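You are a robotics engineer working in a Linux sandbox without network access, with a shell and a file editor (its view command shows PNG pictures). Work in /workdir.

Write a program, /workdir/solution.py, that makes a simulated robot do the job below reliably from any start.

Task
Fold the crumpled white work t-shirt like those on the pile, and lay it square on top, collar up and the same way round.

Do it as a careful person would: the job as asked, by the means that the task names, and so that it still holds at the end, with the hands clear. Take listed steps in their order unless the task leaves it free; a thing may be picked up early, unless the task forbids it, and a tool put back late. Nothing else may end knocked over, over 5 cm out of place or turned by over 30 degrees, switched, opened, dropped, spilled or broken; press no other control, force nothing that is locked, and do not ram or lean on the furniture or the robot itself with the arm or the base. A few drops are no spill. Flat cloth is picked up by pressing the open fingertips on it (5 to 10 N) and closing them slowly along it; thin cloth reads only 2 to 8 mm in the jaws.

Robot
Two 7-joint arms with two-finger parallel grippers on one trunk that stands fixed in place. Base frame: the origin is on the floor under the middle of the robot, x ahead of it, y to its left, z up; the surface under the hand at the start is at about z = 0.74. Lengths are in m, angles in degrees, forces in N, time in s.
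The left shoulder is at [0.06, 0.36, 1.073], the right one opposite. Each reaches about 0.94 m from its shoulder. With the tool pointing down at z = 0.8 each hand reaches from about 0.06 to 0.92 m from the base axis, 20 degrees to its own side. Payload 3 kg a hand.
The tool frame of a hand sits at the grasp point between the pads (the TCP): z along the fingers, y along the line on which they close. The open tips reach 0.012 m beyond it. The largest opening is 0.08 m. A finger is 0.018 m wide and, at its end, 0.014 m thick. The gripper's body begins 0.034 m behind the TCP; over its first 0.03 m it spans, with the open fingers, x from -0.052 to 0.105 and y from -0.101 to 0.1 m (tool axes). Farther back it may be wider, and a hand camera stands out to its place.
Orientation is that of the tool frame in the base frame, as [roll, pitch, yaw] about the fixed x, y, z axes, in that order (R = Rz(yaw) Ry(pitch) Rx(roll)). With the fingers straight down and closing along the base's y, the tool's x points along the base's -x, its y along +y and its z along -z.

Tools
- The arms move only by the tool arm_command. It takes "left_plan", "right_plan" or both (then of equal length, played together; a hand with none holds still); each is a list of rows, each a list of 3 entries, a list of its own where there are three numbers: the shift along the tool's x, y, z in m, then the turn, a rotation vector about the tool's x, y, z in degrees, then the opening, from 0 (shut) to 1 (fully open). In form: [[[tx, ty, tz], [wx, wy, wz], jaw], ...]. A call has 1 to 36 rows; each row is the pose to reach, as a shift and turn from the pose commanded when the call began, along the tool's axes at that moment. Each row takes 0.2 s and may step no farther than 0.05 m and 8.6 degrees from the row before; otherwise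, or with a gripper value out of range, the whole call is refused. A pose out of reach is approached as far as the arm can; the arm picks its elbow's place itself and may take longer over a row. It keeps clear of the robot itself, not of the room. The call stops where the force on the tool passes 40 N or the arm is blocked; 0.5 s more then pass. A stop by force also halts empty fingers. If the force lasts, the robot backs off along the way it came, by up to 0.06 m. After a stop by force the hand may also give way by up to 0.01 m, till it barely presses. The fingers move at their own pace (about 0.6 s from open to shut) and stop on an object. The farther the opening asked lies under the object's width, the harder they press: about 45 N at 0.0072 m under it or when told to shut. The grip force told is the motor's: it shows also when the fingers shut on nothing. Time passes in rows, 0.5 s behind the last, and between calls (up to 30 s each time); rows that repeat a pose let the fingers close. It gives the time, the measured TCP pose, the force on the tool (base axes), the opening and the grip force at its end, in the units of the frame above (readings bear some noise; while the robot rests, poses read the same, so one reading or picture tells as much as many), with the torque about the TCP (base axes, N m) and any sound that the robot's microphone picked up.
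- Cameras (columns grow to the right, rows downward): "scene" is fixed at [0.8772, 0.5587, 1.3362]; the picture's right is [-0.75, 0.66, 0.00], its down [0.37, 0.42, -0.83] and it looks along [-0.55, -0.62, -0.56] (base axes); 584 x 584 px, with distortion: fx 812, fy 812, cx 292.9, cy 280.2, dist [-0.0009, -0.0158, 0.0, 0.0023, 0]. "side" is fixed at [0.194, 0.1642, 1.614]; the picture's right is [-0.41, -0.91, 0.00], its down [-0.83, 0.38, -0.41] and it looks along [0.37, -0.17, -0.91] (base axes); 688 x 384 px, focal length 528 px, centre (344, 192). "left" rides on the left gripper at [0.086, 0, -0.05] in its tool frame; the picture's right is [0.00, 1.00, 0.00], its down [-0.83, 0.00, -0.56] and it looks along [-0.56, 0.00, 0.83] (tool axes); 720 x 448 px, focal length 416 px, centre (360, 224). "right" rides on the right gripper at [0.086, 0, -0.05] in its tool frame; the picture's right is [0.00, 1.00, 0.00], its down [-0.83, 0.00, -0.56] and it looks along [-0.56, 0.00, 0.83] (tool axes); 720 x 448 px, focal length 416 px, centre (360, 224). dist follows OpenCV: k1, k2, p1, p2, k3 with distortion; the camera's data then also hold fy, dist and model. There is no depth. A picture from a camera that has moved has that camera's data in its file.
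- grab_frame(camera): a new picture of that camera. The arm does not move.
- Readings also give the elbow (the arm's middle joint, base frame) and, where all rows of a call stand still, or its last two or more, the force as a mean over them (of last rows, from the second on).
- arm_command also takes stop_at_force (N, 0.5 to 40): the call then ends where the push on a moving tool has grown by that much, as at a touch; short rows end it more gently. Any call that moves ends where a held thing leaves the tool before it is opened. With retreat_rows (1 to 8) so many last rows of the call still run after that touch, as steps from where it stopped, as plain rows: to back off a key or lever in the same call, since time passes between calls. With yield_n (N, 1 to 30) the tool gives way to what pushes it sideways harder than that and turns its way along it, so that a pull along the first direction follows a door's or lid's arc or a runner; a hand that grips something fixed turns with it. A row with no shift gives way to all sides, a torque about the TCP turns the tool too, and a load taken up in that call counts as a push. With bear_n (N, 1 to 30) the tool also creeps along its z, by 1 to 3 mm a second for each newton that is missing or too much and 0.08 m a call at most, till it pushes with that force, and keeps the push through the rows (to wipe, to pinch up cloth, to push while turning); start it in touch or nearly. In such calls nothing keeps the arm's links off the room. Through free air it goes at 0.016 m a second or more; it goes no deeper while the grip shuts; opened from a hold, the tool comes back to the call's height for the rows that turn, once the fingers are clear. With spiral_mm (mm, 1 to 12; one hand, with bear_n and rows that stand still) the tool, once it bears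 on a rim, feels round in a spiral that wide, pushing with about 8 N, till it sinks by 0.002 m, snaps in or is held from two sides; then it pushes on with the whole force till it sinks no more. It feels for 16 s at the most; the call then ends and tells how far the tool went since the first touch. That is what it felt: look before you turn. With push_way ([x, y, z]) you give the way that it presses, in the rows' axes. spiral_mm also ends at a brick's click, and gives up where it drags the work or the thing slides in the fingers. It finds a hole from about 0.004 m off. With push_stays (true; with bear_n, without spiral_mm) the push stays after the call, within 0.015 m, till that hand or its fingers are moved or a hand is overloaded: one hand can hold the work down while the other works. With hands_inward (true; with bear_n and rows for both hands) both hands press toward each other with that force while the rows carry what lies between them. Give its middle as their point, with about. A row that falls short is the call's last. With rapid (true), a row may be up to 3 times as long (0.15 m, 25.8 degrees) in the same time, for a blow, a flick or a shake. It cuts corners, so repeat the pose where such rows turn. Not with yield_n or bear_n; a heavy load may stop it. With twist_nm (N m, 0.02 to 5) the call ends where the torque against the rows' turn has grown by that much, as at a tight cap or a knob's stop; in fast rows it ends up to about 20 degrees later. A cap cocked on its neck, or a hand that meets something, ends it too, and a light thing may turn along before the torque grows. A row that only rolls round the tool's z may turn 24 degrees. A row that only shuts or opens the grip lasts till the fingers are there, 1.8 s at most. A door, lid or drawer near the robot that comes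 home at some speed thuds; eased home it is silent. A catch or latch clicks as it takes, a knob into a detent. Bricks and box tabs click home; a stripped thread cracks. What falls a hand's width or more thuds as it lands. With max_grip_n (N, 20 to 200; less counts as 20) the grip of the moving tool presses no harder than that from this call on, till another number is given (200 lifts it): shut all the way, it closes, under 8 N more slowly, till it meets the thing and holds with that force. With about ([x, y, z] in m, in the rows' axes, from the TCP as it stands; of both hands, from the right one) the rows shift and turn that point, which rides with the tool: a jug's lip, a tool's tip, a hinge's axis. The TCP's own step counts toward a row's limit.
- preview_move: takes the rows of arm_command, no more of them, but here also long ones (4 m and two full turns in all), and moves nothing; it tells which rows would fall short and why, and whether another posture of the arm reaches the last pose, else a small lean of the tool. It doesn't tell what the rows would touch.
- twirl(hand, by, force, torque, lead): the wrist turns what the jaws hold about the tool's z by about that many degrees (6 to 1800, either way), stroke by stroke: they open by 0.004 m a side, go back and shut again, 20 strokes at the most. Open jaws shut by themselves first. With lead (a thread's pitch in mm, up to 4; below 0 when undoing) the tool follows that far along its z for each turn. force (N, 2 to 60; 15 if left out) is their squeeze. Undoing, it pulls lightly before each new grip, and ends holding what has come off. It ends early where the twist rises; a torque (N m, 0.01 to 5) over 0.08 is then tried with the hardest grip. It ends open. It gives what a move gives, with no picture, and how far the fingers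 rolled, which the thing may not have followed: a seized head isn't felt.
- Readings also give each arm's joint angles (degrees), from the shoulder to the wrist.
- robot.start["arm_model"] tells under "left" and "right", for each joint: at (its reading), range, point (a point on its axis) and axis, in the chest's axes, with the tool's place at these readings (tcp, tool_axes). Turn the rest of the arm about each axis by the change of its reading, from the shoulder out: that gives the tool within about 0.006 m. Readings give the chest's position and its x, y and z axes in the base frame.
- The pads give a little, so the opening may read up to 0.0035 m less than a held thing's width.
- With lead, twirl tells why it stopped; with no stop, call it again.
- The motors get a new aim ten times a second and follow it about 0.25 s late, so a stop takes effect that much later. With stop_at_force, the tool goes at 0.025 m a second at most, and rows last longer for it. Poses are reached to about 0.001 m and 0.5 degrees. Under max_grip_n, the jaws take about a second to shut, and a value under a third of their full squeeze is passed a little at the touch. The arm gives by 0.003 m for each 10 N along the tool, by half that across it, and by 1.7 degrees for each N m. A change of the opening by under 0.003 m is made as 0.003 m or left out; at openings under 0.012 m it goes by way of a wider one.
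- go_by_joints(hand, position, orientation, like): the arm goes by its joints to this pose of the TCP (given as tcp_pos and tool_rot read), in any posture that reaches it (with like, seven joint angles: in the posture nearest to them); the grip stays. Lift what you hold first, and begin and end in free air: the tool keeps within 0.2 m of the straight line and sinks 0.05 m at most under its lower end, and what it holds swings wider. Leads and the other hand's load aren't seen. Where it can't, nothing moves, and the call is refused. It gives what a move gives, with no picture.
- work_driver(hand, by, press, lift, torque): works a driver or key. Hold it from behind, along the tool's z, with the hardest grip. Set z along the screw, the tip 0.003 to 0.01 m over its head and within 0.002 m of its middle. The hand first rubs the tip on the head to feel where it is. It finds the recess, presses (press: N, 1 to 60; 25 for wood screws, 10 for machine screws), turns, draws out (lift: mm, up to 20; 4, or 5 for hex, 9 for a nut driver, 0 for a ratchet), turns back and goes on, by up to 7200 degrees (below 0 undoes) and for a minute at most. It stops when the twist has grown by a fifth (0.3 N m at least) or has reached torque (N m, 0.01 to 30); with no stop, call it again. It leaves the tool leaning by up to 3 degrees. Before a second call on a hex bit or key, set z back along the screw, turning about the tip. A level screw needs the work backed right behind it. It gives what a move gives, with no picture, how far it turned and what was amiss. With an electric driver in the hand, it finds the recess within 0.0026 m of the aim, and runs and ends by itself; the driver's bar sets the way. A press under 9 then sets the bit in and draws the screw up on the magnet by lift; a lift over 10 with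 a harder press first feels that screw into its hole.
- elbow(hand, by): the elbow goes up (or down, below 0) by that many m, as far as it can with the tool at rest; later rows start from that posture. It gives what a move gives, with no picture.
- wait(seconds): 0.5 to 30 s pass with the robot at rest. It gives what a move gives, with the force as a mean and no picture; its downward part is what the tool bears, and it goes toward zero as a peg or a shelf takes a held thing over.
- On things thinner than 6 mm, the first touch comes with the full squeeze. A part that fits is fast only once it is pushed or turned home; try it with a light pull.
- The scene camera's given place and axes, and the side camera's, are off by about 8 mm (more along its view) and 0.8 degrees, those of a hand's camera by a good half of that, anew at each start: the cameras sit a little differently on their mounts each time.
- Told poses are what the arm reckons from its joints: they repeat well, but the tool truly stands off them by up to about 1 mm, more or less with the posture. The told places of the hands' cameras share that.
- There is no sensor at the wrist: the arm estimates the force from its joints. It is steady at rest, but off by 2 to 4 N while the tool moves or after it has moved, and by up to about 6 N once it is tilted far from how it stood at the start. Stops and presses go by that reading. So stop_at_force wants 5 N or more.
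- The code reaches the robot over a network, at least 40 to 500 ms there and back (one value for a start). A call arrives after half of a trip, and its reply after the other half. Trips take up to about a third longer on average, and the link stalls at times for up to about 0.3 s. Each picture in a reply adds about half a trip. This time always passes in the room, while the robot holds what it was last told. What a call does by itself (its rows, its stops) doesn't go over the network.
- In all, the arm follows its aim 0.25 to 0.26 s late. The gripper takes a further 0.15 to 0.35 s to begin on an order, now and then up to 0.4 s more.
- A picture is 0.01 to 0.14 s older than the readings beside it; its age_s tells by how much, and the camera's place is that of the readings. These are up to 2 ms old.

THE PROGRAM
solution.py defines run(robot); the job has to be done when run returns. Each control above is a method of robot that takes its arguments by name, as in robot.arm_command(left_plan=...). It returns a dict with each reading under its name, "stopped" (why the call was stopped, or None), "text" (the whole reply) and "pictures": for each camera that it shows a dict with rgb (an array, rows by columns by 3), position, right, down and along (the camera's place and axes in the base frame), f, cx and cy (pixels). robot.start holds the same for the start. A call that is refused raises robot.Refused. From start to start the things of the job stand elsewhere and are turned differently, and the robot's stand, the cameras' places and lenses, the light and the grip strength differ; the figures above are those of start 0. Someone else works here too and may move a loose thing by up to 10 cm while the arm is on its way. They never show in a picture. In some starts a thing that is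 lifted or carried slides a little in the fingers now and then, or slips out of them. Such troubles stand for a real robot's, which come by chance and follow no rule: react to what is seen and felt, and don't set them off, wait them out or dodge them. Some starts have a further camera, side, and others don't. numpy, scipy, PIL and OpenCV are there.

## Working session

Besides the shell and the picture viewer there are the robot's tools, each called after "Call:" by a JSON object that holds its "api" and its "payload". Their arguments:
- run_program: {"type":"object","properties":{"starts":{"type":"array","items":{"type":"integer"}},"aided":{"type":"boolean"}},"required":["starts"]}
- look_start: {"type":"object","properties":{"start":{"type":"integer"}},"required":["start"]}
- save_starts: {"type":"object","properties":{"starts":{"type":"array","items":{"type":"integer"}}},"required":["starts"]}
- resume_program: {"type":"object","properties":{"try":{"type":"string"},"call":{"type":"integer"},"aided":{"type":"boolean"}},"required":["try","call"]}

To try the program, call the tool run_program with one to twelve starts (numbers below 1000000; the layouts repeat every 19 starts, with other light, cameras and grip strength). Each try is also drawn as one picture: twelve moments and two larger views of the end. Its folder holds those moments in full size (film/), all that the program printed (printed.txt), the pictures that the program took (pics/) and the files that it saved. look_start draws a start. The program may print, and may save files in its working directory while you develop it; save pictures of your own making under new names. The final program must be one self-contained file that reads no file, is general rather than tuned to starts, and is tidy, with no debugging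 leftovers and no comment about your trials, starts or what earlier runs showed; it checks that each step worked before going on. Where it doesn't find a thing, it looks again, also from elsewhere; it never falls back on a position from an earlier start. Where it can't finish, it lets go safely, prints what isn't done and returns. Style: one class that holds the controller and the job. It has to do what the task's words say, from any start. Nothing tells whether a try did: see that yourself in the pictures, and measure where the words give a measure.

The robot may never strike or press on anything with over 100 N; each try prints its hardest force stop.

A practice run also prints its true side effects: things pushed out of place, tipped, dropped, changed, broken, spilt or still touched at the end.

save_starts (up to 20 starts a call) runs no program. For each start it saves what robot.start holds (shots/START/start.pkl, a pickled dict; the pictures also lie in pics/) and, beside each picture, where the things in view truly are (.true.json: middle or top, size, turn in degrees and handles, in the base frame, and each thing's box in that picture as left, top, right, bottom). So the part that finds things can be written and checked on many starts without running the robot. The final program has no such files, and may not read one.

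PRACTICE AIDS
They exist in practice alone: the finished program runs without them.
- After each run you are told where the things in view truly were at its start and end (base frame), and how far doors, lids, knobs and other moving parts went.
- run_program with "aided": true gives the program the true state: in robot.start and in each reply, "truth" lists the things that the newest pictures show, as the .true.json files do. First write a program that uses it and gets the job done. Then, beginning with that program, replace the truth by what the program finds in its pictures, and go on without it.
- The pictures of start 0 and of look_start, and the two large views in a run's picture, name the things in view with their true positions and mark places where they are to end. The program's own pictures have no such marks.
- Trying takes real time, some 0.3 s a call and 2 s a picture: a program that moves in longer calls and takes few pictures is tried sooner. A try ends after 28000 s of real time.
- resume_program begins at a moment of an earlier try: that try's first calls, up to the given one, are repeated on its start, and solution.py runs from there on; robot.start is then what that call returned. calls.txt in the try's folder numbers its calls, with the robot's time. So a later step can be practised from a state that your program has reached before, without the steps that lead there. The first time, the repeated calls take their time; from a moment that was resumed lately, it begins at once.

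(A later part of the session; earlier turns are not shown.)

Call:
{"api": "run_program", "payload": {"starts": [0,1,2,3,4,5,6,7,9,10,11,12], "aided": true}}

```text
start 0: the program ran to its end; ended at 49 s after 17 calls; force stops 0; side effects: work shirt is still touched; picture: runs/008_start0/film.png
truly, at the start (base frame, m): white work t-shirt middle [0.578, 0.126, 0.752], its own corners (two of the hem, then the upper outer ends) [[0.347, 0.364, 0.742], [0.322, -0.059, 0.742], [0.681, -0.191, 0.757], [0.73, 0.374, 0.741]], the middle of its top edge [0.73, 0.104, 0.745], 55% lying open; folded white t-shirt middle [0.469, -0.394, 0.769], turned -89.0 degrees; folded white t-shirt middle [0.486, -0.389, 0.749], turned -91.0 degrees
truly, at the end (base frame, m): white work t-shirt middle [0.615, 0.235, 0.746], its own corners (two of the hem, then the upper outer ends) [[0.591, -0.114, 0.742], [0.736, -0.123, 0.742], [0.572, 0.408, 0.745], [0.706, 0.385, 0.741]], the middle of its top edge [0.604, 0.539, 0.742], 51% lying open

start 1: the program crashed; ended at 79 s after 29 calls; force stops 0; side effects: work shirt is still touched; picture: runs/008_start1/film.png
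truly, at the start (base frame, m): white work t-shirt middle [0.666, 0.024, 0.752], its own corners (two of the hem, then the upper outer ends) [[0.43, 0.258, 0.742], [0.412, -0.166, 0.742], [0.774, -0.291, 0.757], [0.813, 0.274, 0.741]], the middle of its top edge [0.819, 0.005, 0.745], 55% lying open; folded white t-shirt middle [0.569, -0.494, 0.769], turned -89.0 degrees; folded white t-shirt middle [0.586, -0.489, 0.749], turned -91.0 degrees
truly, at the end (base frame, m): white work t-shirt middle [0.525, -0.163, 0.767], its own corners (two of the hem, then the upper outer ends) [[0.552, -0.094, 0.741], [0.554, -0.218, 0.741], [0.6, -0.159, 0.75], [0.611, -0.175, 0.741]], the middle of its top edge [0.72, -0.192, 0.744], 30% lying open; folded white t-shirt middle [0.586, -0.489, 0.749], turned -91.0 degrees; folded white t-shirt middle [0.569, -0.494, 0.769], turned -89.0 degrees
Traceback (most recent call last):
  File "solution.py", line 344, in run
    else: side(b, V, pile, r[1])
          ~~~~^^^^^^^^^^^^^^^^^^
  File "solution.py", line 312, in side
    b.go(*legs, step=0.03, tag="drag")
    ~~~~^^^^^^^^^^^^^^^^^^^^^^^^^^^^^^
  File "solution.py", line 97, in go
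    self.state = self.robot.arm_command(**plans, **opt)
                 ~~~~~~~~~~~~~~~~~~~~~~^^^^^^^^^^^^^^^^
Refused: row 1 steps farther than a row can; nothing moved

start 2: the program ran to its end; ended at 47 s after 17 calls; force stops 0; side effects: none; picture: runs/008_start2/film.png
truly, at the start (base frame, m): white work t-shirt middle [0.604, 0.107, 0.752], its own corners (two of the hem, then the upper outer ends) [[0.34, 0.309, 0.742], [0.377, -0.114, 0.742], [0.75, -0.192, 0.757], [0.718, 0.373, 0.741]], the middle of its top edge [0.758, 0.107, 0.745], 55% lying open; folded white t-shirt middle [0.519, -0.444, 0.769], turned -89.0 degrees; folded white t-shirt middle [0.536, -0.439, 0.749], turned -91.0 degrees
truly, at the end (base frame, m): white work t-shirt middle [0.609, 0.245, 0.747], its own corners (two of the hem, then the upper outer ends) [[0.563, -0.112, 0.742], [0.709, -0.116, 0.742], [0.573, 0.42, 0.747], [0.709, 0.406, 0.741]], the middle of its top edge [0.612, 0.538, 0.742], 53% lying open

start 3: the program ran to its end; ended at 79 s after 32 calls; force stops 0; side effects: none; picture: runs/008_start3/film.png
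truly, at the start (base frame, m): white work t-shirt middle [0.567, -0.074, 0.752], its own corners (two of the hem, then the upper outer ends) [[0.334, 0.163, 0.742], [0.31, -0.261, 0.742], [0.669, -0.391, 0.757], [0.717, 0.173, 0.741]], the middle of its top edge [0.719, -0.096, 0.745], 55% lying open; folded white t-shirt middle [0.469, -0.594, 0.769], turned -89.0 degrees; folded white t-shirt middle [0.486, -0.589, 0.749], turned -91.0 degrees
truly, at the end (base frame, m): white work t-shirt middle [0.483, 0.279, 0.754], its own corners (two of the hem, then the upper outer ends) [[0.493, 0.324, 0.741], [0.349, 0.27, 0.741], [0.562, 0.231, 0.745], [0.414, 0.183, 0.744]], the middle of its top edge [0.584, 0.099, 0.742], 28% lying open

start 4: the program ran to its end; ended at 102 s after 41 calls; force stops 0; side effects: none; picture: runs/008_start4/film.png
truly, at the start (base frame, m): white work t-shirt middle [0.546, -0.019, 0.752], its own corners (two of the hem, then the upper outer ends) [[0.286, 0.188, 0.742], [0.315, -0.236, 0.742], [0.687, -0.32, 0.757], [0.664, 0.246, 0.741]], the middle of its top edge [0.699, -0.022, 0.745], 55% lying open; folded white t-shirt middle [0.469, -0.544, 0.769], turned -89.0 degrees; folded white t-shirt middle [0.486, -0.539, 0.749], turned -91.0 degrees
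truly, at the end (base frame, m): white work t-shirt middle [0.434, -0.214, 0.753], its own corners (two of the hem, then the upper outer ends) [[0.398, -0.147, 0.742], [0.409, -0.329, 0.741], [0.507, -0.156, 0.749], [0.499, -0.285, 0.742]], the middle of its top edge [0.633, -0.183, 0.742], 29% lying open

start 5: the program ran to its end; ended at 47 s after 17 calls; force stops 0; side effects: none; picture: runs/008_start5/film.png
truly, at the start (base frame, m): white work t-shirt middle [0.554, 0.088, 0.752], its own corners (two of the hem, then the upper outer ends) [[0.28, 0.275, 0.742], [0.34, -0.145, 0.742], [0.718, -0.202, 0.757], [0.653, 0.361, 0.741]], the middle of its top edge [0.707, 0.097, 0.745], 55% lying open; folded white t-shirt middle [0.469, -0.444, 0.769], turned -89.0 degrees; folded white t-shirt middle [0.486, -0.439, 0.749], turned -91.0 degrees
truly, at the end (base frame, m): white work t-shirt middle [0.605, 0.247, 0.747], its own corners (two of the hem, then the upper outer ends) [[0.569, -0.104, 0.742], [0.697, -0.121, 0.742], [0.55, 0.418, 0.745], [0.709, 0.419, 0.742]], the middle of its top edge [0.597, 0.544, 0.742], 51% lying open

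start 6: the program ran to its end; ended at 100 s after 41 calls; force stops 0; side effects: none; picture: runs/008_start6/film.png
truly, at the start (base frame, m): white work t-shirt middle [0.545, 0.146, 0.752], its own corners (two of the hem, then the upper outer ends) [[0.339, 0.406, 0.742], [0.271, -0.013, 0.742], [0.615, -0.18, 0.757], [0.721, 0.377, 0.741]], the middle of its top edge [0.694, 0.109, 0.745], 55% lying open; folded white t-shirt middle [0.419, -0.394, 0.769], turned -89.0 degrees; folded white t-shirt middle [0.436, -0.389, 0.749], turned -91.0 degrees
truly, at the end (base frame, m): white work t-shirt middle [0.486, -0.085, 0.762], its own corners (two of the hem, then the upper outer ends) [[0.502, 0.016, 0.741], [0.399, -0.129, 0.741], [0.527, -0.195, 0.741], [0.504, -0.124, 0.741]], the middle of its top edge [0.597, -0.224, 0.752], 29% lying open

start 7: the program crashed; ended at 92 s after 29 calls; force stops 0; side effects: work shirt is still touched; picture: runs/008_start7/film.png
truly, at the start (base frame, m): white work t-shirt middle [0.649, 0.069, 0.752], its own corners (two of the hem, then the upper outer ends) [[0.398, 0.289, 0.742], [0.407, -0.136, 0.742], [0.776, -0.239, 0.757], [0.78, 0.328, 0.741]], the middle of its top edge [0.802, 0.059, 0.746], 55% lying open; folded white t-shirt middle [0.569, -0.444, 0.769], turned -89.0 degrees; folded white t-shirt middle [0.586, -0.439, 0.749], turned -91.0 degrees
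truly, at the end (base frame, m): white work t-shirt middle [0.526, -0.133, 0.77], its own corners (two of the hem, then the upper outer ends) [[0.527, -0.095, 0.741], [0.547, -0.217, 0.741], [0.627, -0.171, 0.741], [0.615, -0.136, 0.741]], the middle of its top edge [0.713, -0.154, 0.742], 29% lying open; folded white t-shirt middle [0.586, -0.439, 0.749], turned -91.0 degrees; folded white t-shirt middle [0.569, -0.444, 0.769], turned -89.0 degrees
Traceback (most recent call last):
  File "solution.py", line 344, in run
    else: side(b, V, pile, r[1])
          ~~~~^^^^^^^^^^^^^^^^^^
  File "solution.py", line 312, in side
    b.go(*legs, step=0.03, tag="drag")
    ~~~~^^^^^^^^^^^^^^^^^^^^^^^^^^^^^^
  File "solution.py", line 97, in go
    self.state = self.robot.arm_command(**plans, **opt)
                 ~~~~~~~~~~~~~~~~~~~~~~^^^^^^^^^^^^^^^^
Refused: row 1 steps farther than a row can; nothing moved

start 9: the program crashed; ended at 39 s after 15 calls; force stops 0; side effects: none; picture: runs/008_start9/film.png
truly, at the start (base frame, m): white work t-shirt middle [0.695, 0.155, 0.752], its own corners (two of the hem, then the upper outer ends) [[0.432, 0.358, 0.742], [0.467, -0.065, 0.742], [0.841, -0.145, 0.757], [0.81, 0.421, 0.741]], the middle of its top edge [0.849, 0.154, 0.745], 55% lying open; folded white t-shirt middle [0.569, -0.394, 0.769], turned -89.0 degrees; folded white t-shirt middle [0.586, -0.389, 0.749], turned -91.0 degrees
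truly, at the end (base frame, m): white work t-shirt middle [0.695, 0.155, 0.751], its own corners (two of the hem, then the upper outer ends) [[0.432, 0.358, 0.742], [0.467, -0.065, 0.742], [0.841, -0.144, 0.757], [0.81, 0.421, 0.741]], the middle of its top edge [0.848, 0.154, 0.746], 55% lying open
Traceback (most recent call last):
  File "solution.py", line 341, in run
    r = tuck(b, V, beta)
  File "solution.py", line 253, in tuck
    note("strip", round(th, 1), "len %.3f" % (B.max() - b0), " ".join("%.2f:%.3f+%.3f" % (d, A[abs(B - b0 - d) < 0.004].min() - A.min(), np.ptp(A[abs(B - b0 - d) < 0.004])) for d in np.arange(0.06, 0.65, 0.08)))
                                                             ~~~~~~~~^^^^^^^^^^^^^^^^^^^^^^^^^^^^^^^^^^^^^^^^^^^^^^^^^^^^^^^^^^^^^^^^^^^^^^^^^^^^^^^^^^^^^^^^^^^^^^^^^^^^^^^^^^^^^^^^^^^^^^^^^^^^^^^^^^^^^^^^^^^^^
  File "solution.py", line 253, in <genexpr>
    note("strip", round(th, 1), "len %.3f" % (B.max() - b0), " ".join("%.2f:%.3f+%.3f" % (d, A[abs(B - b0 - d) < 0.004].min() - A.min(), np.ptp(A[abs(B - b0 - d) < 0.004])) for d in np.arange(0.06, 0.65, 0.08)))
                                                                                             ~~~~~~~~~~~~~~~~~~~~~~~~~~~~~~^^
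ValueError: zero-size array to reduction operation minimum which has no identity

start 10: the program crashed; ended at 91 s after 29 calls; force stops 0; side effects: work shirt is still touched; picture: runs/008_start10/film.png
truly, at the start (base frame, m): white work t-shirt middle [0.537, 0.046, 0.752], its own corners (two of the hem, then the upper outer ends) [[0.305, 0.285, 0.742], [0.28, -0.139, 0.742], [0.639, -0.27, 0.757], [0.688, 0.294, 0.741]], the middle of its top edge [0.689, 0.025, 0.745], 55% lying open; folded white t-shirt middle [0.419, -0.494, 0.769], turned -89.0 degrees; folded white t-shirt middle [0.436, -0.489, 0.749], turned -91.0 degrees
truly, at the end (base frame, m): white work t-shirt middle [0.381, -0.21, 0.765], its own corners (two of the hem, then the upper outer ends) [[0.365, -0.159, 0.741], [0.371, -0.301, 0.742], [0.447, -0.173, 0.766], [0.445, -0.273, 0.764]], the middle of its top edge [0.566, -0.218, 0.748], 27% lying open; folded white t-shirt middle [0.419, -0.494, 0.769], turned -89.0 degrees; folded white t-shirt middle [0.436, -0.489, 0.749], turned -91.0 degrees
Traceback (most recent call last):
  File "solution.py", line 344, in run
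    else: side(b, V, pile, r[1])
          ~~~~^^^^^^^^^^^^^^^^^^
  File "solution.py", line 312, in side
    b.go(*legs, step=0.03, tag="drag")
    ~~~~^^^^^^^^^^^^^^^^^^^^^^^^^^^^^^
  File "solution.py", line 97, in go
    self.state = self.robot.arm_command(**plans, **opt)
                 ~~~~~~~~~~~~~~~~~~~~~~^^^^^^^^^^^^^^^^
Refused: row 1 steps farther than a row can; nothing moved

start 11: the program crashed; ended at 93 s after 29 calls; force stops 0; side effects: work shirt is still touched; picture: runs/008_start11/film.png
truly, at the start (base frame, m): white work t-shirt middle [0.535, 0.09, 0.752], its own corners (two of the hem, then the upper outer ends) [[0.256, 0.272, 0.742], [0.325, -0.147, 0.742], [0.704, -0.197, 0.757], [0.628, 0.365, 0.741]], the middle of its top edge [0.688, 0.103, 0.746], 55% lying open; folded white t-shirt middle [0.419, -0.444, 0.769], turned -89.0 degrees; folded white t-shirt middle [0.436, -0.439, 0.749], turned -91.0 degrees
truly, at the end (base frame, m): white work t-shirt middle [0.395, -0.182, 0.766], its own corners (two of the hem, then the upper outer ends) [[0.438, -0.122, 0.741], [0.481, -0.261, 0.742], [0.491, -0.215, 0.754], [0.495, -0.171, 0.746]], the middle of its top edge [0.573, -0.216, 0.745], 30% lying open; folded white t-shirt middle [0.419, -0.444, 0.769], turned -89.0 degrees; folded white t-shirt middle [0.436, -0.439, 0.749], turned -91.0 degrees
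Traceback (most recent call last):
  File "solution.py", line 344, in run
    else: side(b, V, pile, r[1])
          ~~~~^^^^^^^^^^^^^^^^^^
  File "solution.py", line 312, in side
    b.go(*legs, step=0.03, tag="drag")
    ~~~~^^^^^^^^^^^^^^^^^^^^^^^^^^^^^^
  File "solution.py", line 97, in go
    self.state = self.robot.arm_command(**plans, **opt)
                 ~~~~~~~~~~~~~~~~~~~~~~^^^^^^^^^^^^^^^^
Refused: row 1 steps farther than a row can; nothing moved

start 12: the program ran to its end; ended at 47 s after 17 calls; force stops 0; side effects: none; picture: runs/008_start12/film.png
truly, at the start (base frame, m): white work t-shirt middle [0.514, 0.0, 0.752], its own corners (two of the hem, then the upper outer ends) [[0.236, 0.183, 0.742], [0.303, -0.236, 0.742], [0.682, -0.288, 0.757], [0.609, 0.274, 0.741]], the middle of its top edge [0.667, 0.011, 0.745], 55% lying open; folded white t-shirt middle [0.419, -0.544, 0.769], turned -89.0 degrees; folded white t-shirt middle [0.436, -0.539, 0.749], turned -91.0 degrees
truly, at the end (base frame, m): white work t-shirt middle [0.607, 0.287, 0.748], its own corners (two of the hem, then the upper outer ends) [[0.58, -0.064, 0.743], [0.705, -0.068, 0.742], [0.549, 0.446, 0.747], [0.689, 0.461, 0.741]], the middle of its top edge [0.609, 0.555, 0.742], 48% lying open
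```

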